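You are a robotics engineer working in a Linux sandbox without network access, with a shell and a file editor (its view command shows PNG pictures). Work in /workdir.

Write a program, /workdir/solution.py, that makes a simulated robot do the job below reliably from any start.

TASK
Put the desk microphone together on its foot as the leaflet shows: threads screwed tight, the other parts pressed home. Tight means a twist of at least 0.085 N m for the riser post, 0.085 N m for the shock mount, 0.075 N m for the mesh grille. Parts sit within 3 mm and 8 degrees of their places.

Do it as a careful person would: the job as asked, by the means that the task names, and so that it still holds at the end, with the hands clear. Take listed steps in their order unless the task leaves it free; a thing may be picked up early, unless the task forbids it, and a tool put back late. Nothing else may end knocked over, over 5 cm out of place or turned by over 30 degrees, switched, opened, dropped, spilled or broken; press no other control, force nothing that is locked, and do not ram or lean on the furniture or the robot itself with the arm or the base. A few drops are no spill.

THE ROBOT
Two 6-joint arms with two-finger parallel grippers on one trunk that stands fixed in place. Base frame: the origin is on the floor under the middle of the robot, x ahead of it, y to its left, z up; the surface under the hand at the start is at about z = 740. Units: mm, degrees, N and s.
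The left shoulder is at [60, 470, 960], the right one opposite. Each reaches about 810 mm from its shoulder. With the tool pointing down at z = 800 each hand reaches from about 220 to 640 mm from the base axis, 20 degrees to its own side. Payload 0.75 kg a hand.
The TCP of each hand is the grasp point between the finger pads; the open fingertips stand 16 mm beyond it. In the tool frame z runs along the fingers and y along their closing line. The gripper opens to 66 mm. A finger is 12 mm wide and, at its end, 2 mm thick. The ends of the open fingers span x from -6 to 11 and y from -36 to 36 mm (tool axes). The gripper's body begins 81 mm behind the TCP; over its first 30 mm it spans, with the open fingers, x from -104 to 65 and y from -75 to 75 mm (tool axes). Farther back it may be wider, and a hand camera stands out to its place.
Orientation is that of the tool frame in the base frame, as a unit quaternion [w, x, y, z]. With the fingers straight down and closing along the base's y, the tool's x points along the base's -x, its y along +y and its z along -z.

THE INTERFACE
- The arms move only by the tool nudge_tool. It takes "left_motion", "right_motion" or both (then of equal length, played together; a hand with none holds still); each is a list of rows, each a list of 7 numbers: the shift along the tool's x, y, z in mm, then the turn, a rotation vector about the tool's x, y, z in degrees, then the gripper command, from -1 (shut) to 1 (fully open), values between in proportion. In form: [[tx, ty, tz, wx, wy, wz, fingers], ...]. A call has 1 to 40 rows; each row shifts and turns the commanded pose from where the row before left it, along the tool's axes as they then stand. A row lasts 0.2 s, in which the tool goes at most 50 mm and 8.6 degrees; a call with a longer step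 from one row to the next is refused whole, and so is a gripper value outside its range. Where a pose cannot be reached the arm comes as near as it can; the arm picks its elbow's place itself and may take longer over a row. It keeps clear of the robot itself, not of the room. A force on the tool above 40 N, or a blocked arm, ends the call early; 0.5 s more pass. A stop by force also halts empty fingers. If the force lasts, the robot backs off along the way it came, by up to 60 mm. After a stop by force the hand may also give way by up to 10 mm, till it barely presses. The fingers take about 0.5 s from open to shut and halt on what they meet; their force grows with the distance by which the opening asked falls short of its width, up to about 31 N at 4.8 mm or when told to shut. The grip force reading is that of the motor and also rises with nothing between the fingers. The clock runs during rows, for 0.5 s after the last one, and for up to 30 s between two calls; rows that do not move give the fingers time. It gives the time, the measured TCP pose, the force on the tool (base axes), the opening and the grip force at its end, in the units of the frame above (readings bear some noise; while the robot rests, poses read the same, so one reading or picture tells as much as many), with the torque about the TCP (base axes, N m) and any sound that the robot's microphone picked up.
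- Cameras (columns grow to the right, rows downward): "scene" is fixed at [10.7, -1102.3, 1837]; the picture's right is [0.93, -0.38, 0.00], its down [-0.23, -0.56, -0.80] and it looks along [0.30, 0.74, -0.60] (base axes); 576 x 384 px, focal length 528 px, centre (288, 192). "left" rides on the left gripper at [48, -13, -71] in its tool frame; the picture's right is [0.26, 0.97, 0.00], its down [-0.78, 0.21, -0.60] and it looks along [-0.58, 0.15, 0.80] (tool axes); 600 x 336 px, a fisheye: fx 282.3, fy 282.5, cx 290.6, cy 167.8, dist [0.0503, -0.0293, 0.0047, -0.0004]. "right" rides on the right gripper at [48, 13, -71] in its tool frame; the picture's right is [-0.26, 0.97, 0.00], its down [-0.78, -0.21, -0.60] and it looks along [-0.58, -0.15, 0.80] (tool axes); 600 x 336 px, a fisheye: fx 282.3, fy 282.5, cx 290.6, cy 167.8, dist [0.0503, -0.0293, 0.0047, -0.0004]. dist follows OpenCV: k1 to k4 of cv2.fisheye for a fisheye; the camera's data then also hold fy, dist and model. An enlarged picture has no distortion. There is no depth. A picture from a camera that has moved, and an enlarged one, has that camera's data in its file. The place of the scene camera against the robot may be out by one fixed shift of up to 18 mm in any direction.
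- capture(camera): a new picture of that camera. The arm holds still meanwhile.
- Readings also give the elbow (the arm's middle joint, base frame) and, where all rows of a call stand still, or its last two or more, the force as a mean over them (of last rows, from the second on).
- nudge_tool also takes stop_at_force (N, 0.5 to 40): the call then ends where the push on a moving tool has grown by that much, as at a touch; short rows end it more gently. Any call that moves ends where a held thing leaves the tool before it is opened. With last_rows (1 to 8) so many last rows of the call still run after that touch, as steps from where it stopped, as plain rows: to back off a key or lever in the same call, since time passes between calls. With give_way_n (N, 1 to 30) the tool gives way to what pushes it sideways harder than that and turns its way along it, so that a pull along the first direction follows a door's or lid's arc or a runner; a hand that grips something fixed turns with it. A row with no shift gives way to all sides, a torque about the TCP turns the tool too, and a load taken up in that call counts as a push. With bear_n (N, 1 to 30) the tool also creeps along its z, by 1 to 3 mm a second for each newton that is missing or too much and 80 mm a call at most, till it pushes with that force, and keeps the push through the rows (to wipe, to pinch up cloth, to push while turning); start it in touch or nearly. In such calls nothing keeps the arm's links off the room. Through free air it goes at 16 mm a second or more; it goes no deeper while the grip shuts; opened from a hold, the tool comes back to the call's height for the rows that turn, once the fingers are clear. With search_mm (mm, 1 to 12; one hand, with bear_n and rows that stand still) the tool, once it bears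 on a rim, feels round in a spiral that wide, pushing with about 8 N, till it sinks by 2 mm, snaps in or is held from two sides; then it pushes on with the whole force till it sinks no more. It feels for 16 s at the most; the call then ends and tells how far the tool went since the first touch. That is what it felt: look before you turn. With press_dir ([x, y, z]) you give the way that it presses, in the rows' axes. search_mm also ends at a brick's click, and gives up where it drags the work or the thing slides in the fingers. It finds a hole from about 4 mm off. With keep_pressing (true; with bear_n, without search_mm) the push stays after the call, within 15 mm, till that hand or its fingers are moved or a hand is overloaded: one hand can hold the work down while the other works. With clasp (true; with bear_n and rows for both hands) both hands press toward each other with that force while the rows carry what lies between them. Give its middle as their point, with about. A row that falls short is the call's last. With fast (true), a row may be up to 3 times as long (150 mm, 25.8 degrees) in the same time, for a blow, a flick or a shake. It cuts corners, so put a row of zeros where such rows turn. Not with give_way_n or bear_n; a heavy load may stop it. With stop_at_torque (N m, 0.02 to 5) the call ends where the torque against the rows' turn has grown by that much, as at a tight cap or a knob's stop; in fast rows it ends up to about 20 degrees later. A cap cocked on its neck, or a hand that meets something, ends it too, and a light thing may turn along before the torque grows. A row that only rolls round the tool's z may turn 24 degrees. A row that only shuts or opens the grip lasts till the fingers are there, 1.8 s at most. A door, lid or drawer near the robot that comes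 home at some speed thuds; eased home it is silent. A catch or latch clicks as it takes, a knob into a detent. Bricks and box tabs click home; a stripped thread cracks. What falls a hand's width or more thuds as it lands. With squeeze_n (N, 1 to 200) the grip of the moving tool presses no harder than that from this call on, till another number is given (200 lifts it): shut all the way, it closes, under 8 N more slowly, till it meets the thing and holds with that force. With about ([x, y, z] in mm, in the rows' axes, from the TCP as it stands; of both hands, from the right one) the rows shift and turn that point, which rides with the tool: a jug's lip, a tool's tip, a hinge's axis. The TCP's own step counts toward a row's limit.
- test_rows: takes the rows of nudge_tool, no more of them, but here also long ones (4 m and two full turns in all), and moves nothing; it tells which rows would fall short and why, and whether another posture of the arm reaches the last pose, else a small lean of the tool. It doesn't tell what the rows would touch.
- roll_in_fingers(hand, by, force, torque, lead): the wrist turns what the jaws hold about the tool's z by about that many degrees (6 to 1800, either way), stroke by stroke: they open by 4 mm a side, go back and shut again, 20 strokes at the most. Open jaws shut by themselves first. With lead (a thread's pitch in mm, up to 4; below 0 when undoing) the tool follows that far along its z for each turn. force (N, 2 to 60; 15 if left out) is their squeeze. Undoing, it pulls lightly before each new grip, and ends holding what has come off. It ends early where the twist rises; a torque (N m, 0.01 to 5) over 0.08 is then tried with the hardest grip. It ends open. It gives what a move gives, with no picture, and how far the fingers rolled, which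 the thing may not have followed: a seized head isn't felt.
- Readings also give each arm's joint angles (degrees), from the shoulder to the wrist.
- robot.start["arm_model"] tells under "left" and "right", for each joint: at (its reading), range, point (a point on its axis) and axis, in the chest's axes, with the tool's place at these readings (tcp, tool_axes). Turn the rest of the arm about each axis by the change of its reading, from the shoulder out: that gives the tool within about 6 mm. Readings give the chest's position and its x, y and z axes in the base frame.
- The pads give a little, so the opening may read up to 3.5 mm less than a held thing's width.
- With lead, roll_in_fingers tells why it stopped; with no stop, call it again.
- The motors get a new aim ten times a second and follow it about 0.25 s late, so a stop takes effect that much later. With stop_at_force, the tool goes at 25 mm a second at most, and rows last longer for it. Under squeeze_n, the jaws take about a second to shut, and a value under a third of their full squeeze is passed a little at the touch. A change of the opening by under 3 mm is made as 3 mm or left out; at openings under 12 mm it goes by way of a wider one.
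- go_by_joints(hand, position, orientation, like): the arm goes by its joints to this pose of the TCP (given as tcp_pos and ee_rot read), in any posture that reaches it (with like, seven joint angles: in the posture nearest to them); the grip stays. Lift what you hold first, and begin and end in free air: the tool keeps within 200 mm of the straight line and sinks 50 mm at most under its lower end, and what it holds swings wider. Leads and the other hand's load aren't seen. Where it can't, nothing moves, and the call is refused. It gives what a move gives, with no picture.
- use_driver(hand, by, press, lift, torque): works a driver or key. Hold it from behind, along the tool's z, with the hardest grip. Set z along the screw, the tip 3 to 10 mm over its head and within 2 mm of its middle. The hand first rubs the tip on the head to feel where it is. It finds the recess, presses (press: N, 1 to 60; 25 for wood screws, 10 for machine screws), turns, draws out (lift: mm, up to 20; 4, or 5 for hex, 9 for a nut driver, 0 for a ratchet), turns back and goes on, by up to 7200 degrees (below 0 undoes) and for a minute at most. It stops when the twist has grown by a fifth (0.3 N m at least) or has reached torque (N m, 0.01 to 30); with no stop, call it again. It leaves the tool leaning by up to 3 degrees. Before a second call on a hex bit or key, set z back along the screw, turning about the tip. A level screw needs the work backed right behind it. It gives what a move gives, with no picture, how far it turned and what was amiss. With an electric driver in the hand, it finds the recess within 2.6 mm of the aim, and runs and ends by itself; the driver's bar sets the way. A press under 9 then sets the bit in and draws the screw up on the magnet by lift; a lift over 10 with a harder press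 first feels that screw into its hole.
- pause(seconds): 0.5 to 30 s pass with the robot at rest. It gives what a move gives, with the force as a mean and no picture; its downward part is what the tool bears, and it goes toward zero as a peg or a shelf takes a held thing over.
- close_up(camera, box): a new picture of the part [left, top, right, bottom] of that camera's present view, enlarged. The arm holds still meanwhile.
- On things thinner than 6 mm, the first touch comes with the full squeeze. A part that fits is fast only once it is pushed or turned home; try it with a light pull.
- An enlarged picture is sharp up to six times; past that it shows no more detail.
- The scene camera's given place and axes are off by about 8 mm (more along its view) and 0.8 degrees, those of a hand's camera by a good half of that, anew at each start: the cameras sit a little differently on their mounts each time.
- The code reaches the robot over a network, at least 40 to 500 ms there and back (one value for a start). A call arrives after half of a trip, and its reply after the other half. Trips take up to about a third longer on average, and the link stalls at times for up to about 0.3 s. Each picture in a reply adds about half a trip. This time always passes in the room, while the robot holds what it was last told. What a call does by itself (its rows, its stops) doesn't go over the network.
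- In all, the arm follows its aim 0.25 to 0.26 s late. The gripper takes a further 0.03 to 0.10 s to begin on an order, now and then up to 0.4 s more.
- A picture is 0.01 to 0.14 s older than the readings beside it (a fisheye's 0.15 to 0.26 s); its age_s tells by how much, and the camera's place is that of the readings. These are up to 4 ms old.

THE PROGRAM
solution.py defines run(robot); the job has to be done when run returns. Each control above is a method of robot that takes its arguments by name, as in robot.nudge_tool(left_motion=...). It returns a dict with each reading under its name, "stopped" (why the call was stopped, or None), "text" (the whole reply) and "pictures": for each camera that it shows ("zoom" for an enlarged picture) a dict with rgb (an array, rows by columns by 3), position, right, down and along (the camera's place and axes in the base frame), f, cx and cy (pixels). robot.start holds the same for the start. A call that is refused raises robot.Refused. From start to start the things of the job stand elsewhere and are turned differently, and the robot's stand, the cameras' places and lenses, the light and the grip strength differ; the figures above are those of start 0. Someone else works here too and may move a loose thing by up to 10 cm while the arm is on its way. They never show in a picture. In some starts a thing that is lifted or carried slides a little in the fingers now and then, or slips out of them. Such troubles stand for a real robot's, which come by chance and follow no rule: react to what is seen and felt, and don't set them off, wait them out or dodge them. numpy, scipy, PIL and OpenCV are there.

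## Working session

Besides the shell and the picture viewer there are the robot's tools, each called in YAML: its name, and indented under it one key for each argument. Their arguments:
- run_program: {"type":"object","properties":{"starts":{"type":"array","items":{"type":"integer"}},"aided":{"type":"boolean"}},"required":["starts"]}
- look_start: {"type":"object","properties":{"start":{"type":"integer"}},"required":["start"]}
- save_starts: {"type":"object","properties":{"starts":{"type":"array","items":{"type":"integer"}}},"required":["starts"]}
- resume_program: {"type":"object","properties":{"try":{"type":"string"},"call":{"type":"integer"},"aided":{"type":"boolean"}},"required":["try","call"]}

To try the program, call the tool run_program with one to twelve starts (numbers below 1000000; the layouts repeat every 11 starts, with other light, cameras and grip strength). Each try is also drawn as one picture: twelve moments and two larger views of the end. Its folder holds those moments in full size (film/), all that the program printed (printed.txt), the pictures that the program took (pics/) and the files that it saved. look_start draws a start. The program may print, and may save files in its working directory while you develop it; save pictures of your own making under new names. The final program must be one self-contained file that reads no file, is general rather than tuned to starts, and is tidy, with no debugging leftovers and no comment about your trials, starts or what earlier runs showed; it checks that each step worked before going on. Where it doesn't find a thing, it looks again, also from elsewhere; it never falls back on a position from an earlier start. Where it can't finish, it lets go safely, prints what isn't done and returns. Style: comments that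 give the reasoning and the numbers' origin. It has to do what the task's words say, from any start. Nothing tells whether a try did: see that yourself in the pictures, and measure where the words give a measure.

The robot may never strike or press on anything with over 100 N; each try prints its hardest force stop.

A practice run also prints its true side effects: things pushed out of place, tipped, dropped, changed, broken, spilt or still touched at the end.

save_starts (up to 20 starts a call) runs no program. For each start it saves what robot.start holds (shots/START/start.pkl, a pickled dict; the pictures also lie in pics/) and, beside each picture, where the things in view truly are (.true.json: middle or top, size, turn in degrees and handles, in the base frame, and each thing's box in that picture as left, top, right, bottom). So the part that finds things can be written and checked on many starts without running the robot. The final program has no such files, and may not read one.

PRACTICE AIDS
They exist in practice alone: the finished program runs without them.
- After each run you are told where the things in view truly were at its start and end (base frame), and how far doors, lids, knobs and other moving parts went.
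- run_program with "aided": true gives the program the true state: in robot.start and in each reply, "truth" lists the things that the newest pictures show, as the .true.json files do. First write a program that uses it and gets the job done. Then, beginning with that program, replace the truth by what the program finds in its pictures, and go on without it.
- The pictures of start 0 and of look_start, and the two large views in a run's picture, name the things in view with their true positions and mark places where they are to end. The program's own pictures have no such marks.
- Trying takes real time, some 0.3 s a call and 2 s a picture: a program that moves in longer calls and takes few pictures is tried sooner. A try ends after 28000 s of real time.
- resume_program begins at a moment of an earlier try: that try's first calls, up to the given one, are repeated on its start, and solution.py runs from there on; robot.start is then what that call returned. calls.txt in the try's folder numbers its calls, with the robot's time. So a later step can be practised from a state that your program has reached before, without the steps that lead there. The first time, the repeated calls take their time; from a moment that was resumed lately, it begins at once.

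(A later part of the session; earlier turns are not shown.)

```bash
cd /workdir; cut -c1-260 runs/037_start72/dbg.txt | sed -n 1,110p
```

```text
  27   8 calibrated left 8 8
  52  16 calibrated right 8 8
  52  16 board [569.77 -54.24 748.  ] [(array([-1.23,  0.03, -0.16,  2.58,  2.77,  0.33]), array([0.  , 2.05, 0.04])), (array([ 0.36, -0.12,  0.26,  0.37, -0.41,  1.86]), array([ 0.  , -2.05,  0.21]))]
  77  28 found foot 1.17 [438.84  12.18 754.52] [-0.11 -0.01  0.99] <442 11 763 y-5 t7>
  77  28 found foam 1.08 [ 539.18 -333.5   766.24] [-0.01  0.04  1.  ] <541 -337 770 y-153 t0>
  77  28 found filter 1.2 [ 646.85 -201.9   764.81] [-0.01 -1.    0.  ] <650 -176 765 y-1 t90>
  77  28 found mount 1.23 [475.97 162.73 771.06] [-0.   -0.02  1.  ] <483 160 767 y145 t0>
  77  28 found body 1.06 [638.54  11.76 766.24] [-0.56  0.83  0.01] <644 7 767 y-147 t90>
  77  28 found capsule 1.04 [ 574.49 -205.79  766.5 ] [-0.04 -0.03  1.  ] <577 -209 763 y-11 t0>
  77  28 found grille 0.95 [ 442.3  -272.64  767.85] [ 0.86  0.51 -0.02] <447 -274 768 y120 t90>
  77  28 found riser 0.75 [ 520.57 -166.69  756.67] [-0.96 -0.28  0.02] <520 -171 758 y107 t90>
  82  30 study foot 1.15 0.67 [439.01  12.47 746.88] [-0.11 -0.01  0.99] -95 <442 11 763 y-5 t7>
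  82  30 take foot left [ 52.55  61.71  43.97   5.32  59.8  -45.18] 1.1 [0, 50, 24]
  84  31   confirm foot 0.78 [-0.52  0.31 -0.03] [-0.12 -0.02  0.99]
  87  31   at [-0.24 -0.37 -0.4 ] [-10.   15.    2.5]
  88  31   width 20.7
  89  31   slid 22 [-7.51 -1.86  0.61] [ 0.74 -0.4   0.66  0.01 -0.19  1.73] [ 14.4 -14.2  -4.8] 20.7
  96  33 study foot 1.16 0.6 [308.23   2.56 739.37] [ 0.01 -0.01  1.  ] -54 <313 2 756 y35 t0>
  96  33 STATE begin_riser 96
 101  35 study riser 0.71 0.46 [ 541.57 -160.65  757.62] [-0.96 -0.3   0.  ] -64 <520 -171 758 y107 t90>
 101  35 take riser right [  40.46   41.18   91.9   -38.35   29.15 -127.82] 4.2 [ 0.  0. 27.]
 103  36   confirm riser 0.29 [ 0.17 -0.15 -0.48] [-0.96 -0.29  0.  ]
 106  36   at [ 0.75 -0.1   0.64] [-7.6 -6.4  3.4]
 107  36   width 18.9
 110  37   in hand riser [0.56, 0.42, 0.51, 0.46, 0.18, 0.21, 0.52, 0.21, 0.48, 0.51, 0.56] [ 3.73  0.26 13.61] [-0.9  -0.01 -0.43] was [ 2.59  0.   11.54] [-0.88 -0.   -0.47] 18.9
 115  37 put riser [  18.89   45.46  107.43   68.42   72.4  -152.4 ] [-0.45 -0.29  0.76] [-7.3 -2.1  4.8]
 121  39 study riser 0.89 0.49 [ 334.84 -179.61  740.2 ] [0. 0. 1.] 100 <338 -180 766 y-59 t0>
 121  39 take riser right [ 46.84  29.82 107.36  -0.1   42.89  -2.79] 0.0 [ 0.  0. 27.]
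 123  40   confirm riser 0.35 [ 0.06  0.3  -0.79] [-0.  0.  1.]
 127  40   at [-0.33  2.17  1.07] [-0.1 -0.3  4.1]
 128  40   width 18.9
 131  41   in hand riser [0.68, 0.22, 0.54, 0.35, 0.32, 0.24, 0.11, 0.24, 0.2, 0.18, 0.68] [1.41 0.28 2.94] [ 0.01  0.   -1.  ] was [1.59 0.   2.44] [ 0.01  0.   -1.  ] 18.9
 138  44   confirm foot 0.52 [0.59 0.41 0.07] [0.01 0.   1.  ]
 142  44   hover 18.0 [-0.15  0.02 -0.  ] [62.1  47.53 64.76  0.5  68.09  3.  ]
 146  44   hover 14 [ 0.66 -0.11  1.49] [62.4  48.09 64.8  -0.05 67.64  2.19]
 146  44 STATE hover_riser 146
 147  44   down [-0.41  2.17 10.9 ] F [-1.4 -1.7 11.8] Tz -0.01 w 18.9 <312 5 796 y-49 t1> <313 2 756 y35 t0>
 148  45   in hand riser [0.74, 0.22, 0.48, 0.33, 0.29, 0.24, 0.24, 0.29, 0.34, 0.24, 0.74] [1.24 0.39 2.87] [-0.02  0.   -1.  ] was [1.41 0.28 2.94] [ 0.01  0.   -1.  ] 18.9
 148  45   sunk? [-0.82  2.74 11.03] F [-1.4 -1.7 11.8] Tz -0.01 w 18.9 <312 5 796 y-49 t1> <313 2 756 y35 t0>
 150  45   searched [3.18 3.62 3.3 ] F [ 0.3  1.9 -1.3] Tz -0.01 w 18.9 <318 8 790 y-45 t17> <313 2 756 y35 t0>
 151  46   in hand riser [0.37, 0.3, 0.31, 0.28, 0.2, 0.2, 0.26, 0.29, 0.31, 0.29, 0.57] [-0.75  0.62  0.51] [-0.27  0.   -0.96] was [1.24 0.39 2.87] [-0.02  0.   -1.  ] 18.9
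 151  46   sunk? [0.59 0.47 6.8 ] F [ 0.3  1.9 -1.3] Tz -0.01 w 18.9 <318 8 790 y-45 t17> <313 2 756 y35 t0>
 155  47   confirm riser 0.13 [-0.02  0.28 -0.29] [ 0.01 -0.    1.  ]
 155  47 TROUBLE the riser is not where it was
 162  49 study foot 0.98 0.57 [308.47   3.55 739.13] [0. 0. 1.] -55 <313 3 756 y35 t0>
 162  49 STATE begin_riser 162
 166  51 check riser 0.19 [0.13 1.38 8.28] 0.6 foot [309.22   3.59 739.32] <318 8 790 y-45 t17> <313 3 756 y35 t0> 0.1
 166  51 TROUBLE the riser is not to be seen on the microphone
 171  53 study foot 1.03 0.56 [308.71   2.75 738.89] [0.01 0.   1.  ] -54 <313 3 756 y35 t0>
 171  53 STATE begin_riser 171
 175  55 study riser 0.18 0.17 [427.75   1.59 746.84] [ 0.04  1.   -0.04] 117 <318 8 790 y-45 t17>
 187  61   searched riser 75 0.9 [311.03   8.62 781.57] <318 8 790 y-45 t17>
 191  63 study riser 0.98 0.69 [308.22   3.39 763.91] [0.16 0.24 0.96] -78 <318 8 790 y-45 t17>
 216  75   searched riser inf 0.58 [707.21  21.56 770.74] <318 8 790 y-45 t17>
 219  76 study riser 0.81 0.49 [711.57  19.69 762.08] [-0.64  0.5   0.58] -112 <318 8 790 y-45 t17>
 219  76 TROUBLE the riser is not to be found
 245  88 found foot 1.04 [308.04   3.44 747.94] [0.03 0.01 1.  ] <313 3 756 y35 t0>
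 245  88 found foam 0.96 [ 537.99 -333.88  767.79] [-0.05 -0.01  1.  ] <541 -337 770 y-153 t0>
 245  88 found filter 1.09 [ 647.23 -202.25  763.88] [ 0.   -1.   -0.01] <650 -176 765 y-1 t90>
 245  88 found mount 1.14 [476.5  162.46 770.34] [-0.01 -0.03  1.  ] <482 160 767 y145 t0>
 245  88 found body 0.94 [638.44  11.41 765.99] [-0.55  0.84 -0.02] <643 7 767 y-147 t90>
 245  88 found capsule 1.02 [ 573.02 -205.87  767.49] [-0.05 -0.02  1.  ] <577 -209 763 y-11 t0>
 245  88 found grille 0.93 [ 442.76 -272.87  767.61] [0.88 0.47 0.02] <447 -274 768 y120 t90>
 245  88 found riser 0.6 [709.02  18.18 768.44] [ 0.57 -0.19 -0.8 ] <318 8 790 y-45 t17>
 250  90 study foot 1.13 0.64 [308.6    3.55 739.38] [0.01 0.   1.  ] -55 <313 3 756 y35 t0>
 250  90 STATE begin_riser 250
 252  91 study riser 0.81 0.48 [712.59  20.5  761.87] [-0.64  0.48  0.6 ] -119 <318 8 790 y-45 t17>
 264  97   searched riser 75 0.86 [311.23   7.4  781.95] <318 8 790 y-45 t17>
 268  99 study riser 0.81 0.67 [308.89   3.54 764.41] [0.15 0.24 0.96] -98 <318 8 790 y-45 t17>
 293 111   searched riser inf 0.52 [574.63  60.5  771.39] <318 8 790 y-45 t17>
 298 113 study riser 0.28 0.16 [573.49  56.47 758.29] [ 0.93 -0.26  0.27] 111 <318 8 790 y-45 t17>
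 298 113 TROUBLE the riser is not to be found
 303 115 study foot 1.15 0.61 [308.14   3.5  739.2 ] [ 0.01 -0.01  1.  ] -54 <313 3 756 y35 t0>
 303 115 STATE begin_riser 303
 305 116 study riser 0.81 0.48 [715.    18.93 759.53] [-0.64  0.48  0.6 ] -102 <318 8 790 y-45 t17>
 311 119   searched riser 160 0.52 [706.23  12.76 769.3 ] <318 8 790 y-45 t17>
 313 120 study riser 0.69 0.3 [692.21   9.45 793.88] [ 0.51  0.22 -0.83] -109 <318 8 790 y-45 t17>
 319 123   searched riser 75 0.72 [311.5    7.4  781.06] <318 8 790 y-45 t17>
 323 125 study riser 0.98 0.66 [308.93   3.3  765.17] [0.15 0.25 0.96] 66 <318 8 790 y-45 t17>
 348 137 TROUBLE the riser is not to be found
 354 139 study foot 1.12 0.53 [308.98   4.05 739.93] [ 0.01 -0.01  1.  ] -55 <313 3 756 y35 t0>
 354 139 STATE begin_riser 354
 356 140 study riser 0.71 0.64 [719.69 -39.76 744.96] [-0.48  0.8   0.35] -6 <318 8 790 y-45 t17>
 356 140 TROUBLE there is no way to take the riser
 382 152 found foot 0.92 [308.16   2.92 748.28] [ 0.02 -0.01  1.  ] <313 3 756 y35 t0>
 382 152 found foam 0.97 [ 539.65 -333.43  766.33] [-0.   -0.01  1.  ] <541 -337 770 y-153 t0>
 382 152 found filter 1.09 [ 647.52 -201.58  764.13] [-0.02 -1.    0.01] <650 -176 765 y-1 t90>
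 382 152 found mount 1.03 [475.23 162.99 773.27] [ 0.02 -0.02  1.  ] <482 160 767 y145 t0>
 382 152 found body 0.98 [637.79  12.01 766.06] [-0.55  0.84 -0.02] <643 7 767 y-147 t90>
 382 152 found capsule 0.95 [ 573.24 -206.29  767.17] [-0.02 -0.01  1.  ] <577 -209 763 y-11 t0>
 382 152 found grille 0.62 [ 442.98 -276.33  770.51] [ 0.44 -0.87  0.23] <447 -274 768 y120 t90>
 382 152 found riser 0.5 [708.   -20.78 768.49] [ 0.57  0.22 -0.79] <318 8 790 y-45 t17>
 387 154 study foot 1.13 0.65 [308.64   3.39 739.4 ] [0.01 0.   1.  ] -54 <313 3 756 y35 t0>
 387 154 STATE begin_riser 387
 390 155 study riser 0.62 0.27 [711.42 -39.16 764.54] [-0.77 -0.13  0.63] 91 <318 8 790 y-45 t17>
 403 161   searched riser 75 0.63 [311.3    7.12 780.92] <318 8 790 y-45 t17>
 407 163 study riser 0.93 0.62 [307.92   3.47 764.84] [0.16 0.25 0.96] 104 <318 8 790 y-45 t17>
 433 175   searched riser inf 0.62 [705.68  16.37 773.77] <318 8 790 y-45 t17>
 435 176 study riser 0.76 0.51 [711.4   21.16 762.56] [-0.65  0.47  0.6 ] -104 <318 8 790 y-45 t17>
 435 176 TROUBLE the riser is not to be found
 440 178 study foot 1.12 0.62 [309.01   3.68 738.43] [-0.   -0.01  1.  ] -54 <313 3 756 y35 t0>
 440 178 STATE begin_riser 440
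 443 179 study riser 0.49 0.17 [703.68  -0.18 763.57] [ 0.29 -0.91  0.3 ] 160 <318 8 790 y-45 t17>
 456 185   searched riser 75 0.64 [311.47   6.8  780.11] <318 8 790 y-45 t17>
 460 187 study riser 0.96 0.62 [308.68   3.5  764.22] [0.15 0.24 0.96] -79 <318 8 790 y-45 t17>
 486 199   searched riser inf 0.68 [ 423.86 -283.04  766.6 ] <318 8 790 y-45 t17>
 491 201 study riser 0.48 0.37 [ 429.86 -280.82  788.32] [ 0.14 -0.29 -0.95] 109 <318 8 790 y-45 t17>
 491 201 TROUBLE the riser is not to be found
 497 203 study foot 1.05 0.47 [308.99   3.74 739.73] [ 0.01 -0.01  1.  ] -57 <313 3 756 y35 t0>
 497 203 STATE begin_riser 497
```

```bash
cd /workdir; cut -c1-260 runs/037_start71/dbg.txt | sed -n 14,90p
```

```text
  84  31   confirm foot 0.64 [ 0.38 -0.12  0.22] [-0.1   0.02  1.  ]
  89  31   at [-0.23 -0.37 -1.14] [-6.7  5.7  2.4]
  90  31   width 20.7
  91  31   slid 33 [-2.8  -2.83  2.08] [ 0.45 -0.53  0.66 -0.21 -0.75  0.83] [ 8.8 -7.4 -7. ] 20.7
  98  33 study foot 1.12 0.52 [302.03   1.4  738.27] [ 0.01 -0.01  1.  ] -53 <308 3 756 y37 t0>
  98  33 STATE begin_riser 98
 102  35 study riser 0.69 0.44 [611.66 299.69 757.36] [-0.97  0.22 -0.  ] -104 <592 307 758 y-104 t90>
 102  35 take riser left [  21.24   39.82   94.72  -28.3    20.46 -148.9 ] 5.5 [ 0.  0. 27.]
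 104  36   confirm riser 0.33 [-0.1   1.87 -0.54] [-0.98  0.22 -0.  ]
 107  36   at [ 0.16 -0.62 -1.02] [-9.2  3.1  4.2]
 108  36   width 18.9
 112  37   in hand riser [0.69, 0.55, 0.61, 0.36, 0.25, 0.26, 0.39, 0.22, 0.57, 0.64, 0.69] [ 2.11 -0.71 12.96] [-0.88  0.   -0.47] was [ 1.42  0.   11.77] [-0.88  0.   -0.48] 18.9
 116  37 put riser [ 62.24  60.12  69.5  -33.91 104.13 150.95] [-0.51 -0.53  0.92] [-5.3  7.4  3.8]
 122  39 study riser 0.86 0.47 [335.06 192.93 738.33] [-0. -0.  1.] 94 <341 194 766 y-103 t0>
 122  39 take riser left [ 45.46  28.61 109.83  -0.09  41.56  -0.42] 0.0 [ 0.  0. 27.]
 124  40   confirm riser 0.33 [ 0.06 -0.24 -0.91] [-0. -0.  1.]
 126  40   at [-1.19 -0.03 -0.37] [ 1.3 -1.3  4. ]
 127  40   width 18.6
 130  41   in hand riser [0.73, 0.3, 0.53, 0.28, 0.36, 0.32, 0.18, 0.29, 0.23, 0.24, 0.73] [ 4.15 -0.71  4.45] [-0.01 -0.   -1.  ] was [4.15 0.   3.45] [-0.  0. -1.] 18.6
 137  44   confirm foot 0.54 [ 0.05  0.28 -0.06] [ 0.01 -0.01  1.  ]
 142  44   hover 18.0 [ 0.28  0.09 -1.35] [62.65 45.83 67.7   0.08 66.    3.11]
 147  44   hover 14 [ 0.62 -0.04  0.25] [62.66 46.33 67.9   0.1  65.36  3.8 ]
 147  44 STATE hover_riser 147
 148  44   down [ 2.15 -5.05  9.39] F [-0.1  0.8  9.2] Tz -0.05 w 18.9 <311 -3 795 y-119 t8> <308 3 756 y37 t0>
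 149  45   in hand riser [0.45, 0.41, 0.36, 0.3, 0.27, 0.26, 0.28, 0.53, 0.71, 0.2, 0.71] [ 3.06 -0.74  3.49] [-0.18 -0.01 -0.98] was [ 4.15 -0.71  4.45] [-0.01 -0.   -1.  ] 18.9
 149  45   sunk? [ 1.06 -2.81 10.65] F [-0.1  0.8  9.2] Tz -0.05 w 18.9 <311 -3 795 y-119 t8> <308 3 756 y37 t0>
 151  45   searched [ 1.77 -2.71  4.88] F [-0.4 -0.9 -0.1] Tz 0.06 w 18.9 <313 -5 789 y-124 t22> <308 3 756 y37 t0>
 152  46   in hand riser [0.41, 0.43, 0.32, 0.35, 0.32, 0.24, 0.36, 0.37, 0.6, 0.31, 0.6] [ 1.29 -0.81  3.38] [-0.39 -0.   -0.92] was [ 3.06 -0.74  3.49] [-0.18 -0.01 -0.98] 18.9
 152  46   sunk? [0.32 0.21 6.47] F [-0.4 -0.9 -0.1] Tz 0.06 w 18.9 <313 -5 790 y-124 t22> <308 3 756 y37 t0>
 156  47   confirm riser 0.1 [-0.93  1.13  0.31] [ 0.01 -0.01  1.  ]
 156  47 TROUBLE the riser is not where it was
 162  49 study foot 0.97 0.46 [302.49   1.77 739.32] [ 0.01 -0.02  1.  ] -53 <308 3 756 y37 t0>
 162  49 STATE begin_riser 162
 166  51 check riser 0.21 [ 0.27 -1.31  8.31] 1.6 foot [302.7    1.46 738.82] <312 -5 790 y-125 t20> <308 3 756 y37 t0> 0.36
 166  51 TROUBLE the riser is not to be seen on the microphone
 171  53 study foot 1.02 0.56 [302.65   1.86 738.28] [ 0.01 -0.    1.  ] -53 <308 3 756 y37 t0>
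 171  53 STATE begin_riser 171
 175  55 study riser 0.22 0.06 [391.8   18.96 804.28] [-0.61  0.02 -0.79] -89 <312 -5 790 y-125 t20>
 187  61   searched riser 75 0.55 [305.39  -2.28 781.22] <312 -5 790 y-125 t20>
 192  63 study riser 0.8 0.63 [303.62   0.92 765.23] [ 0.16 -0.3   0.94] -94 <312 -5 790 y-125 t20>
 218  75 TROUBLE the riser is not to be found
 244  87 found foot 0.91 [303.73   1.07 747.65] [-0.01  0.03  1.  ] <308 3 756 y37 t0>
 244  87 found foam 0.95 [ 417.42 -160.37  771.43] [-0.2  -0.01  0.98] <421 -159 775 y120 t12>
 244  87 found filter 1.0 [640.11 -78.24 762.35] [ 0.02 -1.   -0.03] <643 -48 765 y0 t90>
 244  87 found mount 1.21 [463.13 254.25 773.7 ] [0.05 0.01 1.  ] <471 256 767 y-42 t0>
 244  87 found body 0.94 [659.61 228.11 765.85] [0.94 0.33 0.03] <664 230 767 y110 t90>
 244  87 found capsule 0.98 [476.22 176.02 766.43] [ 0.04 -0.03  1.  ] <483 177 763 y-126 t0>
 244  87 found grille 0.9 [ 541.21 -123.55  768.41] [ 0.91  0.42 -0.02] <549 -122 768 y115 t90>
 244  87 found riser 0.43 [ 700.27 -152.45  770.36] [ 0.45 -0.21 -0.87] <312 -5 790 y-125 t20>
 248  89 study foot 1.02 0.46 [302.38   0.96 738.03] [ 0.02 -0.01  1.  ] -53 <308 3 756 y37 t0>
 248  89 STATE begin_riser 248
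 253  91 study riser 0.39 0.16 [ 693.33 -138.3   766.22] [0.15 0.08 0.98] -88 <312 -5 790 y-125 t20>
 266  97   searched riser 75 0.66 [304.66  -3.6  779.62] <312 -5 790 y-125 t20>
 271  99 study riser 0.82 0.65 [303.79   0.7  765.09] [ 0.16 -0.3   0.94] -88 <312 -5 790 y-125 t20>
 296 111 TROUBLE the riser is not to be found
 301 113 study foot 1.04 0.44 [302.8    1.12 737.84] [ 0.02 -0.01  1.  ] -53 <308 3 756 y37 t0>
 301 113 STATE begin_riser 301
 306 115 study riser 0.53 0.3 [ 684.19 -139.41  791.98] [ 0.68 -0.29 -0.67] -109 <312 -5 790 y-125 t20>
 319 121   searched riser 75 0.66 [305.2   -2.97 780.6 ] <312 -5 790 y-125 t20>
 324 123 study riser 0.7 0.33 [303.79   4.85 759.31] [ 0.19 -0.28  0.94] 119 <312 -5 790 y-125 t20>
 324 123 take riser right [54.92 43.4  79.16 23.08 52.57 91.87] 0.8 [ 0.  0. 27.]
 326 124   confirm riser 0.26 [-0.67  0.14 -0.13] [ 0.2  -0.27  0.94]
 328 124   at [0.5  1.36 0.11] [-5.5 -9.   2.2]
 329 124   width 18.9
 332 125   in hand riser [0.32, 0.42, 0.3, 0.2, 0.2, 0.24, 0.14, 0.5, 0.23, 0.17, 0.5] [-0.88  0.27  2.66] [-0.03  0.02 -1.  ] was [3.29 0.   3.91] [-0. -0. -1.] 18.9
 339 128   confirm foot 0.46 [ 1.37 -0.06  1.31] [ 0.02 -0.01  1.  ]
 343 128   hover 18.0 [0.2  0.06 0.18] [62.23 44.58 70.65  1.2  62.81  2.61]
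 346 128   hover 14 [0.53 0.09 1.16] [62.33 45.08 70.74  1.03 62.31  1.83]
 346 128 STATE hover_riser 346
 347 128   down [0.7  1.12 6.92] F [ 0.4 -1.   6.2] Tz -0.05 w 18.9 <308 3 795 y-13 t3> <308 3 756 y37 t0>
 348 129   in hand riser [0.63, 0.26, 0.47, 0.25, 0.2, 0.15, 0.22, 0.29, 0.21, 0.22, 0.63] [0.06 0.61 0.83] [-0.02  0.03 -1.  ] was [-0.88  0.27  2.66] [-0.03  0.02 -1.  ] 18.9
 348 129   sunk? [0.84 1.74 8.54] F [ 0.4 -1.   6.2] Tz -0.05 w 18.9 <308 3 795 y-13 t3> <308 3 756 y37 t0>
 350 129   searched [ 0.   -0.56 -0.14] F [-0.4 -0.6 -0.9] Tz -0.03 w 18.6 <308 1 789 y-14 t0> <308 1 756 y37 t0>
 351 130   in hand riser [0.64, 0.58, 0.27, 0.26, 0.23, 0.22, 0.22, 0.47, 0.31, 0.27, 0.64] [ 1.33  0.79 -2.39] [-0.06  0.01 -1.  ] was [0.06 0.61 0.83] [-0.02  0.03 -1.  ] 18.6
 351 130   sunk? [-1.   -1.48  3.15] F [-0.4 -0.6 -0.9] Tz -0.03 w 18.6 <308 1 789 y-14 t0> <308 1 756 y37 t0>
 355 131   confirm riser 0.52 [-1.73 -1.26 -0.05] [ 0.02 -0.    1.  ]
 357 131   width 18.9
```

```bash
cd /workdir; cat src/d_shapes.py | sed -n 1,170p; grep -n -E "TROUBLE|FALL|check|study body|study capsule" runs/037_start68/dbg.txt | cut -c1-220 | head -50
```

```text
# ---------------------------------------------------------------------------------------------
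# Shapes. Each tells how far points are from it, its surface, and its lines as an eye sees them.
# ---------------------------------------------------------------------------------------------

def spaced(a, b, step):
    """Points spread evenly between a and b, off the ends."""
    n = max(1, int(round(norm(np.subtract(b, a)) / step)))
    return a + np.subtract(b, a) * (np.arange(n)[:, None] + 0.5) / n


def around(r, h, angles):
    return np.stack(np.broadcast_arrays(r * np.cos(angles), r * np.sin(angles), h), -1)


def whole_turn(r, step):
    return np.linspace(0, 2 * np.pi, max(6, int(2 * np.pi * r / step)), endpoint=False)


class Lathe:
    """A turned shape. Its profile runs from the bottom out and up to the top; a corner is
    (radius, height, whether it shows as a line, the material from there to the next)."""
    FINE, RIM = 0.25, 12.0           # mm: cell size and margin of the table of distances

    def __init__(self, *profile, place=(np.zeros(3), np.eye(3))):
        self.place = place
        self.corners = np.array([corner[:2] for corner in profile], float)
        self.sharp = [corner[2] for corner in profile]
        self.materials = [corner[3] for corner in profile]
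        self.low = np.array([-self.corners[:, 0].max(), self.corners[:, 1].min()]) - self.RIM
        self.high = self.corners.max(0) + self.RIM
        solid = np.zeros(((self.high - self.low) / self.FINE + 1).astype(int)[::-1], np.uint8)
        section = np.vstack([self.corners, self.corners[::-1] * [-1, 1]])
        cv2.fillPoly(solid, [np.round((section - self.low) / self.FINE).astype(np.int32)], 1)
        self.table = self.FINE * (ndimage.distance_transform_edt(1 - solid) - ndimage.distance_transform_edt(solid))

    def moved(self, by):
        other = copy.copy(self)
        other.place = shifted(self.place, by)
        return other

    def sides(self):
        for a, b, material in zip(self.corners, self.corners[1:], self.materials):
            yield a, b, unit([b[1] - a[1], a[0] - b[0]]), material

    def distance(self, points):
        x, y, h = np.moveaxis((points - self.place[0]) @ self.place[1], -1, 0)
        r = np.hypot(x, y)
        near_r, near_h = np.minimum(r, self.high[0]), np.clip(h, self.low[1], self.high[1])
        return (self.table[((near_h - self.low[1]) / self.FINE).astype(int), ((near_r - self.low[0]) / self.FINE).astype(int)]
                + np.hypot(r - near_r, h - near_h))

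    def surface(self, step):
        for a, b, normal, material in self.sides():
            for r, h in spaced(a, b, step):
                angles = whole_turn(r, step)
                yield (around(r, h, angles) @ self.place[1].T + self.place[0],
                       around(*normal, angles) @ self.place[1].T, material)

    def outline(self, eye, step):
        eye = (eye - self.place[0]) @ self.place[1]
        found = []
        sides = list(self.sides())
        for before, after, sharp in zip(sides, sides[1:], self.sharp[1:]):
            # A blunt corner shows only where one of its sides faces the eye and the other does not.
            r, h = after[0]
            angles = whole_turn(r, min(step, r / 2))
            points = around(r, h, angles)
            faces = [(around(*side[2], angles) * (eye - points)).sum(-1) > 0 for side in (before, after)]
            shows = (faces[0] | faces[1]) if sharp else (faces[0] != faces[1]) & (before[2] @ (after[1] - after[0]) < 0)
            found.append((points[shows], around(1, 0, angles[shows] + np.pi / 2)))
        for a, b, (outward, upward), _ in sides:
            # A side's limbs lie where the line of sight grazes it.
            cosine = (a[0] * outward + upward * (a[1] - eye[2])) / (outward * norm(eye[:2]) + 1e-9)
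            if outward > 0.2 and abs(cosine) < 1:
                for angle in np.arctan2(eye[1], eye[0]) + np.arccos(cosine) * np.array([-1, 1]):
                    points = around(*spaced(a, b, step).T, angle)
                    found.append((points, np.tile(around(*unit(b - a), angle), (len(points), 1))))
        points, along = (np.vstack(column) @ self.place[1].T for column in zip(*found))
        return points + self.place[0], along


class Box:
    """A box between two corners. Blunt edges show only in its outline."""

    def __init__(self, low, high, material, sharp=True):
        self.middle, self.half = np.add(low, high) / 2, np.subtract(high, low) / 2
        self.material, self.sharp = material, sharp

    def moved(self, by):
        return Box(self.middle + by - self.half, self.middle + by + self.half, self.material, self.sharp)

    def distance(self, points):
        beyond = np.abs(points - self.middle) - self.half
        return norm(np.maximum(beyond, 0)) + np.minimum(beyond.max(-1), 0)

    def surface(self, step):
        for axis, side in itertools.product(range(3), (-1, 1)):
            spans = [[side * half] if k == axis else spaced([-half], [half], step)[:, 0] for k, half in enumerate(self.half)]
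            points = self.middle + np.array(list(itertools.product(*spans)))
            yield points, np.tile(side * np.eye(3)[axis], (len(points), 1)), self.material

    def outline(self, eye, step):
        found = [(np.zeros((0, 3)),) * 2]
        for axis, i, j in itertools.product(range(3), (-1, 1), (-1, 1)):
            faces = (np.roll([0, i, j], axis) * (eye - self.middle) > self.half).sum()
            if faces == 1 or faces == 2 and self.sharp:
                points = spaced(*(self.middle + self.half * np.roll([end, i, j], axis) for end in (-1, 1)), step / 2)
                found.append((points, np.tile(np.eye(3)[axis], (len(points), 1))))
        return tuple(np.vstack(column) for column in zip(*found))


class Shape:
    """Pieces joined into one rigid thing. Its frame lies in the middle of its lower end, z up."""

    def __init__(self, *pieces, step=3.0):
        self.pieces, self.step = pieces, step
        patches = [patch for piece in pieces for patch in piece.surface(step)]
        self.points, self.normals = (np.vstack([patch[k] for patch in patches]) for k in (0, 1))
        self.materials = np.concatenate([[list(TONES).index(patch[2])] * len(patch[0]) for patch in patches])
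        self.lumps = [np.vstack([patch[0] for patch in piece.surface(step)]) for piece in pieces]      # nearly convex
        self.hull = self.points[::len(self.points) // 200]      # enough points to tell what it touches
        self.middle = self.points.mean(0) * UP
        self.radius = norm(self.points - self.middle).max()
        self.height = self.points[:, 2].max()
        self.round = all(isinstance(piece, Lathe) for piece in pieces)
        self.known_aspects = {}

    def distance(self, points):
        return np.min([piece.distance(points) for piece in self.pieces], 0)

    def seen(self, points, eye):
        """Which points the shape itself does not hide."""
        march = np.geomspace(1.2, 2 * self.radius, 36)[:, None, None]
        return self.distance(points + march * unit(eye - points)).min(0) > -0.5

    def outline(self, eye):
        points, along = (np.vstack(column) for column in zip(*(piece.outline(eye, self.step) for piece in self.pieces)))
        seen = self.seen(points, eye)
        return points[seen], along[seen]

    def aspect(self, down, side, count=36):
        """A few of the lines and faces that show from afar in a direction, about the shape's middle:
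        points on the lines, points a bit farther along them, points on the faces, their materials."""
        if (down, side) not in self.known_aspects:
            eye = self.middle + about_z(side) @ about_y(down) @ (280 * UP)
            lines, along = self.outline(eye)
            facing = (unit(eye - self.points) * self.normals).sum(1)
            facing = np.where(facing > 0.3, facing * self.seen(self.points, eye), 0).cumsum()
            faces = np.searchsorted(facing, spaced([0], facing[-1:], facing[-1] / count)[:, 0])
            few = np.linspace(0, len(lines) - 1, count).astype(int)
            points = np.vstack([lines[few], lines[few] + along[few], self.points[faces]]) - self.middle
            self.known_aspects[down, side] = points, self.materials[faces]
        return self.known_aspects[down, side]

    def aspects(self, axes, sights):
        """The aspects of many poses at once, in steps of 10 degrees. A round shape is first turned to face the eye."""
        x, y, z = np.einsum("nij,ni->jn", axes, sights)
        down, side = np.arccos(np.clip(z, -1, 1)), np.arctan2(y, x)
        if self.round:
            axes, side = axes @ Rotation.from_rotvec(side[:, None] * UP).as_matrix(), 0 * side
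        cells, which = np.unique(np.degrees(down) // 10 * 12 + np.round(np.degrees(side) / 30) % 12, return_inverse=True)
        points, materials = zip(*(self.aspect(cell // 12 * 10 + 5, cell % 12 * 30) for cell in cells))
        return axes, np.array(points)[which], np.array(materials)[which]
19:  99  34 FALL riser [ 436.28 -348.68  787.74]
20: 101  34 TROUBLE let fall
65: 235  58 check riser 0.63 [-0.31  0.44  0.29] 0.3 foot [303.5   -0.44 740.63] <301 0 784 y88 t0> <301 0 756 y33 t0> 0.94
85: 285  68 TROUBLE the mount is not where it was
88: 296  72 check mount 0.47 [ 0.75 -1.02  0.73] 1.4 foot [296.25  -6.64 743.88] <296 -7 822 y71 t0> <296 -7 756 y39 t0> 1.11
108: 373  80 check mount 0.78 [ 0.01  0.14 -0.14] 0.4 foot [298.66 -12.09 740.99] <297 -11 817 y61 t0> <297 -11 756 y31 t0> 1.23
110: 378  82 study body 0.98 0.67 [667.84 125.86 766.14] [ 0.01 -1.    0.01] 176 <667 90 767 y-180 t90>
116: 392  85 study body 0.93 0.75 [616.62 160.98 766.05] [ 0.01 -1.    0.  ] 1 <616 125 767 y-180 t90>
119: 394  86 TROUBLE the body is not where it was
122: 405  90 study body 0.56 0.69 [606.72 213.85 768.54] [ 0.02 -1.   -0.03] -164 <607 178 767 y180 t90>
129: 423  94 study body 1.05 0.73 [402.63 250.93 757.82] [-0.5  -0.87  0.01] -15 <385 222 759 y150 t90>
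134: 430  95 TROUBLE the left arm was stopped: stopped in row 16 (left hand): the held thing left the tool; the commanded pose is now the measured one
137: 442  99 study body 0.2 0.11 [370.89 141.04 797.76] [ 0.5   0.66 -0.57] 29 <373 287 759 y108 t90>
139: 452 104 study body 1.05 0.73 [340.09 275.03 756.9 ] [0.95 0.31 0.01] -135 <373 287 759 y108 t90>
146: 472 108 study body 1.21 0.73 [380.26 209.98 739.89] [0. 0. 1.] 69 <380 211 775 y-8 t0>
166: 517 116 check body 0.72 [-0.01  0.29  0.01] 0.2 foot [298.39 -13.66 740.59] <297 -11 849 y-69 t0> <297 -11 756 y31 t0> 0.91
168: 521 118 study capsule 1.06 0.64 [568.92  67.1  747.21] [-0.01  0.    1.  ] 83 <567 67 763 y174 t0>
175: 534 120 TROUBLE the left arm was stopped: stopped in row 1 (left hand): the force on the tool passed its limit at 40 N (the readings are from after the stop); the commanded pose is now the measured one
178: 546 124 study capsule 1.13 0.73 [367.96 179.75 739.53] [0. 0. 1.] 95 <368 181 755 y102 t0>
183: 553 125 FALL capsule [298.57 -11.9  906.48]
184: 555 125 TROUBLE let fall
187: 567 129 check capsule 0.12 [-1.05  1.11 -1.02] 1.0 foot [298.48 -11.29 740.28] <293 -19 896 y96 t38> <297 -11 756 y31 t0> 0.1
188: 567 129 TROUBLE the capsule is not to be seen on the microphone
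195: 603 145 study capsule 0.29 0.32 [575.22 180.61 728.58] [ 0.01 -0.01  1.  ] -69 <293 -19 896 y96 t38>
196: 642 163 TROUBLE the capsule is not to be found
199: 652 167 study capsule 0.31 0.24 [572.3  197.88 772.4 ] [ 0.1  -0.71 -0.7 ] -60 <293 -19 896 y96 t38>
200: 691 185 TROUBLE the capsule is not to be found
203: 701 189 study capsule 0.31 0.16 [588.49 195.23 738.68] [-0.54 -0.56  0.63] 46 <293 -19 896 y96 t38>
204: 740 207 TROUBLE the capsule is not to be found
211: 775 223 study capsule 0.82 0.31 [ 472.34 -188.88  759.93] [0.87 0.46 0.15] 131 <293 -19 896 y96 t38>
216: 784 224 TROUBLE the fingers shut to 0.0 mm on the capsule
219: 795 228 study capsule 0.52 0.59 [ 527.72 -166.55  769.92] [-0.67  0.67 -0.32] 60 <293 -19 896 y96 t38>
224: 803 229 TROUBLE the fingers shut to 36.0 mm on the capsule
227: 814 233 study capsule 0.74 0.57 [ 518.38 -168.13  775.76] [-0.06  0.69 -0.72] 41 <293 -19 896 y96 t38>
232: 820 234 TROUBLE the fingers shut to 37.2 mm on the capsule
```

```bash
cd /workdir; grep -n -E "TROUBLE|FALL|check|study body" runs/037_start74/dbg.txt | cut -c1-220 | head -50; grep -n -E "TROUBLE|FALL|check" runs/037_start73/dbg.txt | cut -c1-220 | head -40
```

```text
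19:  98  34 FALL capsule [335.1  253.33 749.04]
20: 100  34 TROUBLE let fall
65: 235  58 check riser 0.65 [-0.19  0.52  0.03] 0.7 foot [301.37  12.95 739.88] <299 11 784 y-136 t0> <299 11 756 y37 t0> 0.95
73: 251  62 FALL mount [319.13  19.42 831.03]
74: 253  62 TROUBLE let fall
104: 336  81 TROUBLE the left arm was stopped: out of reach
107: 346  85 check mount 0.77 [-0.24  0.26  0.07] 0.4 foot [298.01  14.49 740.02] <296 13 817 y-71 t0> <296 13 756 y21 t0> 1.26
115: 375  89 check mount 0.52 [ 0.46 -0.3   0.41] 0.7 foot [298.33  14.83 740.77] <296 13 817 y-71 t0> <296 13 756 y21 t0> 1.24
117: 380  91 study body 1.07 0.73 [503.19 306.74 766.2 ] [ 0.96 -0.3   0.01] -109 <535 294 767 y-107 t90>
124: 400  95 study body 1.04 0.74 [396.43 106.78 765.94] [0.97 0.26 0.01] -80 <428 114 767 y-75 t90>
131: 418  99 study body 1.16 0.7 [441.74 122.59 748.1 ] [-0. -0.  1.] 94 <440 120 783 y63 t0>
137: 427 101 FALL body [299.28  14.52 852.03]
138: 429 101 TROUBLE let fall
141: 440 105 check body 0.2 [ 0.34 -0.91 11.71] 1.0 foot [297.73  14.99 740.11] <300 15 852 y52 t10> <296 13 756 y21 t0> 0.36
142: 440 105 TROUBLE the body is not to be seen on the microphone
145: 449 109 study body 0.37 0.14 [378.18 -12.92 758.12] [-0.3   0.19  0.94] 116 <300 15 852 y52 t10>
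146: 486 127 TROUBLE the body is not to be found
154: 520 143 study body 0.31 0.19 [596.64 104.45 762.64] [-0.39 -0.89  0.22] 48 <297 17 853 y50 t9>
155: 557 161 TROUBLE the body is not to be found
158: 567 165 study body 0.29 0.07 [571.72  88.82 781.56] [ 0.57 -0.79 -0.24] -54 <301 12 851 y56 t0>
159: 604 183 TROUBLE the body is not to be found
162: 614 187 study body 0.24 0.06 [588.49  83.79 770.23] [-0.25 -0.96 -0.11] -82 <302 4 851 y62 t0>
163: 651 205 TROUBLE the body is not to be found
171: 685 221 study body 0.23 0.2 [366.38 304.5  745.71] [-0.39 -0.81  0.43] 63 <302 4 851 y62 t0>
172: 722 239 TROUBLE the body is not to be found
175: 732 243 study body 0.22 0.11 [318.91 265.75 813.64] [-0.01 -0.27 -0.96] -102 <302 4 851 y62 t0>
176: 769 261 TROUBLE the body is not to be found
179: 779 265 study body 0.23 0.08 [372.33 289.96 769.04] [-0.62 -0.75 -0.24] -161 <302 4 851 y62 t0>
180: 816 283 TROUBLE the body is not to be found
25: 107  36 FALL riser [291.07 135.14 802.47]
26: 109  36 TROUBLE let fall
43: 155  49 FALL riser [312.85 -10.06 799.82]
44: 157  49 TROUBLE let fall
52: 179  54 TROUBLE the left arm was stopped: stopped in row 5 (left hand): the force on the tool passed its limit at 40 N (the readings are from after the stop); the commanded pose is now the measured one
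54: 183  55 FALL riser [306.98  16.91 793.33]
55: 185  55 TROUBLE let fall
58: 196  59 check riser 0.13 [ 0.49 -1.13  3.7 ] 1.3 foot [308.02  20.64 740.81] <127 -125 56 y170 t90> <306 19 756 y51 t0> 0.37
59: 196  59 TROUBLE the riser is not to be seen on the microphone
62: 242  81 TROUBLE the riser is not to be found
84: 299 101 TROUBLE the fingers shut to 0.0 mm on the riser
91: 318 106 TROUBLE the fingers don't get round the riser
99: 337 111 TROUBLE the fingers shut to 37.7 mm on the riser
```

```bash
cd /workdir; for r in 030 031 032 033 034 035 036 037; do for d in runs/${r}_start*; do [ -f $d/dbg.txt ] && awk -v d=$d '/hover_riser/{f=1} /hover_mount/{f=2} /hover_body/{f=0} f&&/^ *[0-9]+ +[0-9]+ +(down|searched \[)/{ match($0,/<[^>]*>/); t=substr($0,RSTART,RLENGTH); sub(/.* t/,"t",t); printf "%s%s:%s ", (f==1?"R":"M"), substr($3,1,1), t} END{print d}' $d/dbg.txt; done; done 2>/dev/null | grep -E "^[RM]" | sed 's/>//g' | cut -c1-150
```

```text
Rd:t2 Rs:t7 Md:t5 Ms:t12 Md:t1 Ms:t0 runs/036_start56
Rd:t0 Md:t6 Ms:t3 runs/036_start57
Rd:t10 Rs:t0 Md:t5 Ms:t0 runs/036_start58
Rd:t0 Md:t4 Ms:t0 runs/036_start59
Rd:t1 Rs:t0 Md:t0 runs/036_start60
Rd:t1 Rs:t0 Md:t0 runs/036_start61
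Rd:t0 Md:t0 runs/036_start62
Rd:t3 Rs:t0 Md:t4 Ms:t0 runs/036_start63
Rd:t4 Rs:t0 Md:t6 Ms:t0 runs/036_start64
Rd:t0 Md:t5 Ms:t0 runs/036_start65
Rd:t6 Md:t0 runs/036_start66
Rd:t2 Rs:t0 Md:t0 runs/036_start67
Rd:t0 Md:t6 runs/037_start68
Rd:t0 Md:t0 runs/037_start69
Md:t0 runs/037_start70
Rd:t8 Rs:t22 Rd:t3 Rs:t0 Md:t4 Ms:t0 runs/037_start71
Rd:t1 Rs:t17 runs/037_start72
Rd:t0 Md:t0 runs/037_start74
Rd:t0 Md:t0 Md:t1 Ms:t1 Md:t8 Ms:t0 Md:t2 Md:t1 Ms:t0 runs/037_start75
Rd:t5 Rs:t7 Md:t0 runs/037_start76
Rd:t4 Rs:t0 Md:t6 Ms:t0 runs/037_start77
Rd:t0 Md:t5 Ms:t0 runs/037_start78
Rd:t0 Md:t9 Ms:t0 runs/037_start79
```

```bash
cd /workdir; for r in 036 037; do for d in runs/${r}_start*; do [ -f $d/dbg.txt ] && awk -v d=$d '/hover_body/{f="B"} /hover_capsule/{f="C"} /hover_grille/{f="G"} /hover_foam/{f=""} f&&/^ *[0-9]+ +[0-9]+ +(down|searched \[)/{ match($0,/<[^>]*>/); t=substr($0,RSTART,RLENGTH); sub(/.* t/,"t",t); printf "%s%s:%s ", f, substr($3,1,1), t} END{print d}' $d/dbg.txt; done; done 2>/dev/null | grep -E "^[BCG]" | sed 's/>//g' | cut -c1-150; sed -n '/hover_mount/,/check mount/p' runs/036_start56/dbg.txt | cut -c1-230 | head -30; cat dev/lab.py
```

```text
Bd:t1 Cd:t1 Cs:t1 Gd:t4 Gs:t0 runs/036_start56
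Bd:t0 Cd:t1 Cs:t3 Gd:t8 Gs:t2 runs/036_start57
Bd:t1 Bs:t4 Cd:t0 Cs:t0 Gd:t0 runs/036_start58
Bd:t1 Bs:t2 Cd:t0 Cs:t1 Gd:t3 Gs:t0 runs/036_start59
Bd:t0 Cd:t1 Cs:t1 Gd:t0 Gs:t1 runs/036_start60
Bd:t0 Cd:t1 Gd:t1 Gs:t0 runs/036_start61
Bd:t0 Bs:t1 Cd:t1 Gd:t6 runs/036_start62
Bd:t0 Cd:t3 Cs:t2 Gd:t2 Gs:t6 runs/036_start63
Bd:t0 Bs:t0 Cd:t0 Gd:t3 Gs:t0 runs/036_start64
Bd:t0 Cd:t0 Cs:t6 Gd:t0 Gs:t0 runs/036_start65
Bd:t0 Cd:t0 Cs:t1 Gd:t0 runs/036_start66
Bd:t0 Cd:t2 Gd:t4 Gs:t4 runs/036_start67
Bd:t0 runs/037_start68
Bd:t0 Cd:t0 Cs:t0 Gd:t0 runs/037_start69
Bd:t0 Cd:t3 Cs:t1 Gd:t0 Gs:t2 runs/037_start70
Bd:t0 Bs:t1 Cd:t1 Cs:t1 Gd:t3 Gs:t0 runs/037_start71
Cd:t1 Cs:t1 Gd:t8 Gs:t0 runs/037_start75
Bd:t0 Cd:t1 Cs:t2 Gd:t10 Gs:t2 runs/037_start76
Bd:t0 Cd:t2 Gd:t0 runs/037_start77
Bd:t0 Cd:t1 Gd:t6 runs/037_start78
Bd:t0 Cd:t1 Gd:t6 Gs:t2 runs/037_start79
 337  85 STATE hover_mount 337
 338  85   down [ 0.97 -4.4  11.38] F [ 1.7 -3.8 13.2] Tz -0.01 w 54.8 <296 1 829 y15 t5> <296 5 756 y37 t0>
 339  86   in hand mount [0.81, 0.32, 0.41, 0.33, 0.35, 0.29, 0.33, 0.31, 0.49, 0.38, 0.81] [2.   0.02 1.7 ] [-0.09 -0.02 -1.  ] was [2.38 0.04 2.01] [ 0.   -0.01 -1.  ] 54.8
 339  86   sunk? [-0.26 -2.58 11.75] F [ 1.7 -3.8 13.2] Tz -0.01 w 54.8 <296 1 829 y15 t5> <296 5 756 y37 t0>
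 341  86   searched [ 2.96 -1.75  5.35] F [-4.3  7.8 -2.3] Tz 0.01 w 53.4 <299 2 826 y15 t12> <296 5 756 y37 t0>
 342  87   in hand mount [0.43, 0.47, 0.28, 0.27, 0.29, 0.22, 0.25, 0.42, 0.34, 0.32, 0.47] [ 1.18  0.28 -2.51] [-0.17 -0.02 -0.99] was [2.   0.02 1.7 ] [-0.09 -0.02 -1.  ] 53.4
 342  87   sunk? [ 2.16 -0.38  9.76] F [-4.3  7.8 -2.3] Tz 0.01 w 53.4 <299 2 826 y15 t12> <296 5 756 y37 t0>
 345  88   in hand mount [0.75, 0.25, 0.35, 0.24, 0.29, 0.28, 0.37, 0.26, 0.41, 0.29, 0.75] [ 1.23  0.15 -1.72] [-0.21  0.01 -0.98] was [ 1.18  0.28 -2.51] [-0.17 -0.02 -0.99] 53.4
 352  91   confirm foot 0.65 [ 0.28 -0.13 -0.07] [ 0. -0.  1.]
 357  91   hover 16.0 [-0.52  0.43  0.92] [63.44 34.54 82.17 -1.7  51.25  4.31]
 358  91   hover 15 [-0.31  0.68 -1.29] [63.58 34.37 82.25 -1.96 51.21  3.6 ]
 358  91 STATE hover_mount 358
 359  91   down [ 0.15 -1.66 12.12] F [-1.5  4.3 11.9] Tz -0.03 w 53.4 <296 3 829 y14 t1> <296 5 756 y37 t0>
 360  92   in hand mount [0.79, 0.39, 0.41, 0.3, 0.32, 0.27, 0.31, 0.33, 0.33, 0.34, 0.79] [ 0.99  0.14 -1.93] [-0.24  0.03 -0.97] was [ 1.23  0.15 -1.72] [-0.21  0.01 -0.98] 53.4
 360  92   sunk? [-0.77 -1.84 12.1 ] F [-1.5  4.3 11.9] Tz -0.03 w 53.4 <296 3 829 y14 t1> <296 5 756 y37 t0>
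 362  92   searched [-0.15  0.28  4.05] F [-2.3  4.  -2.5] Tz -0.04 w 53.1 <296 5 822 y14 t0> <296 5 756 y37 t0>
 363  93   in hand mount [0.78, 0.47, 0.27, 0.26, 0.29, 0.23, 0.24, 0.36, 0.27, 0.35, 0.78] [ 0.73  0.11 -2.87] [-0.25  0.02 -0.97] was [ 0.99  0.14 -1.93] [-0.24  0.03 -0.97] 53.1
 363  93   sunk? [-0.45  0.33  4.76] F [-2.3  4.  -2.5] Tz -0.04 w 53.1 <296 5 822 y14 t0> <296 5 756 y37 t0>
 369  94   confirm mount 0.8 [-0.25 -0.22 -0.06] [0. 0. 1.]
 372  94   width 57.4
 375  94   stroke 270 False 2.8 [0.7  0.74 4.11] F [ 4.1 -4.5  2.8] Tz -0.06 w 57.4 <296 5 821 y104 t0> <296 5 756 y37 t0>
 379  95   confirm mount 0.8 [-1.19 -0.53 -0.36] [-0.  0.  1.]
 382  95   width 57.4
 385  95   stroke 270 False 2.0 [-0.25  0.01  3.  ] F [-4.   7.2 -0.1] Tz -0.04 w 57.3 <295 5 820 y-166 t0> <295 5 756 y36 t0>
 389  96   confirm mount 0.8 [-0.71  0.07 -0.22] [0. 0. 1.]
 393  96   width 56.1
 396  96   stroke 270 False 3.2 [-0.08  0.05  2.63] F [-3.9  4.4  4.8] Tz -0.12 w 55.5 <295 5 819 y-63 t0> <295 5 756 y35 t0>
 400  97   confirm mount 0.8 [-0.52  0.04 -0.89] [0. 0. 1.]
 404  97   width 55.4
 407  97   stroke 270 False 2.6 [ 1.15 -0.78  0.95] F [-5.9 10.9 -0.5] Tz -0.05 w 55.4 <295 5 818 y28 t0> <295 5 756 y35 t0>
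# study views of run logs with truth
import sys,re; sys.path.insert(0,'/workdir/dev')
from gt import *
G=src(); globals().update({k:v for k,v in G.items() if not k.startswith('__')})
np.set_printoptions(suppress=True, linewidth=200, precision=2)
_c={}
def V(d):
    if d not in _c: _c.clear(); _c[d]=views(G,d)
    return _c[d]
def events(d,pat):
    for l in open(d+'/dbg.txt'):
        m=re.match(r'\s*(\d+)\s+(\d+)\s+(.*)',l)
        if m and re.match(pat,m[3]): yield int(m[1]),int(m[2]),m[3]
def nums(t): return [float(x) for x in re.findall(r'-?\d+\.?\d*(?:e-?\d+)?',t)]
def vec(t): return [np.array(nums(x)) for x in re.findall(r'\[([^\]]*)\]',t)]
def tru(t): return [np.array(nums(x)) for x in re.findall(r'<([^>]*)>',t)]
def case(o):
    W=V(o['d'])[o['n']-o['k']:o['n']]; b=Bench(o['board']); b.shapes['foot']=stack_of([n for n in o['fitted'] if SHAPES[n].round])
    c=o['T'][:3]+o['off']
    for v in W: v.arm.tone=o['tones'][v.arm.side]; v.distance=norm(c-v.pose[0])
    if o['name']=='grille':
        for v in W: v.merge_holes()
    return b,W,c
def cases(*names): return [o for o in pickle.load(open('/workdir/dev/set.pkl','rb')) if o['name'] in names]
```

```bash
cd /workdir; cat dev/gt.py | head -60; ls runs | sed 's/_.*//' | uniq -c | tr '\n' ' '; du -sh runs; df -h /workdir | tail -1
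```

```text
import sys; sys.path.insert(0,'/workdir/dev')
from util import *
np.set_printoptions(suppress=True,precision=2,linewidth=200)
def src(): 
    g=load_src(*[f[len('/workdir/'):] for f in sorted(glob.glob('/workdir/src/*.py'))]); g['say']=lambda *a:None; return g
TN={'foot':'stand foot','riser':'riser post','mount':'shock mount','body':'microphone body','capsule':'microphone capsule','grille':'mesh grille','foam':'foam windscreen','filter':'pop filter'}
def truths(d):
    L=pickle.load(open(d+'/log.pkl','rb')); T={}
    for n,kw,r in L:
        for t in r.get('truth') or []: T.setdefault(t['name'],[]).append(t)
    return T
if __name__=='__main__':
    G=src(); globals().update({k:v for k,v in G.items() if not k.startswith('__')}); out={}
    for s in range(11,22):
        d=f'runs/013_start{s}'; V=views(G,d); T=truths(d); board=pickle.load(open(d+'/cal.pkl','rb'))[0]
        off=np.r_[board[0][:2]-T['beige project board'][0]['centre'][:2],0]; out[s]={}; line=''
        for n in TN:
            a,t=T[TN[n]][0],T[TN[n]][-1]; moved=norm(np.subtract(a['centre'],t['centre']))>5; sh=SHAPES[n]; c=np.array(a['centre'])+off
            W=sorted([v for v in V if v.free(v.project(c)) and (c-v.pose[0])@v.pose[1][:,2]>50],key=lambda v:norm(v.pose[0]-c))[:5]
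            t=a
            if n=='foot': Rs=[about_z(t['yaw']+180)]
            elif n=='filter': Rs=[about_z(t['yaw'])@turn([90,0,0])]
            elif t['tilt']<20: Rs=[np.eye(3)]
            else: Rs=[about_z(t['yaw']+k)@turn([t['tilt'],0,0]) for k in (0,90,180,270)]
            P,sup=max((fit_pose(sh,(c-R@sh.middle,R),W) for R in Rs),key=lambda r:r[1])
            out[s][n]=P,sup,moved; line+=f" {n}:{sup:.2f}{'M' if moved else ''}({norm(P[0]+P[1]@sh.middle-c):.0f},{len(W)})"
        print(s,line,flush=True)
    pickle.dump(out,open('/workdir/dev/gt.pkl','wb'))
      1 002       1 003       1 004       3 005       1 006       3 007       2 008       2 009       1 010       1 011       1 012      11 013       1 014       2 015       1 016       1 017       1 018       1 019       1 020       1 021       1 022       4 023      11 024      11 025      11 026      12 027       1 028       1 029       1 030       1 031       1 032       1 033       1 034       1 035      12 036      12 037 8.1G	runs
/dev/vda        252G  9.9G   72G  13% /
```

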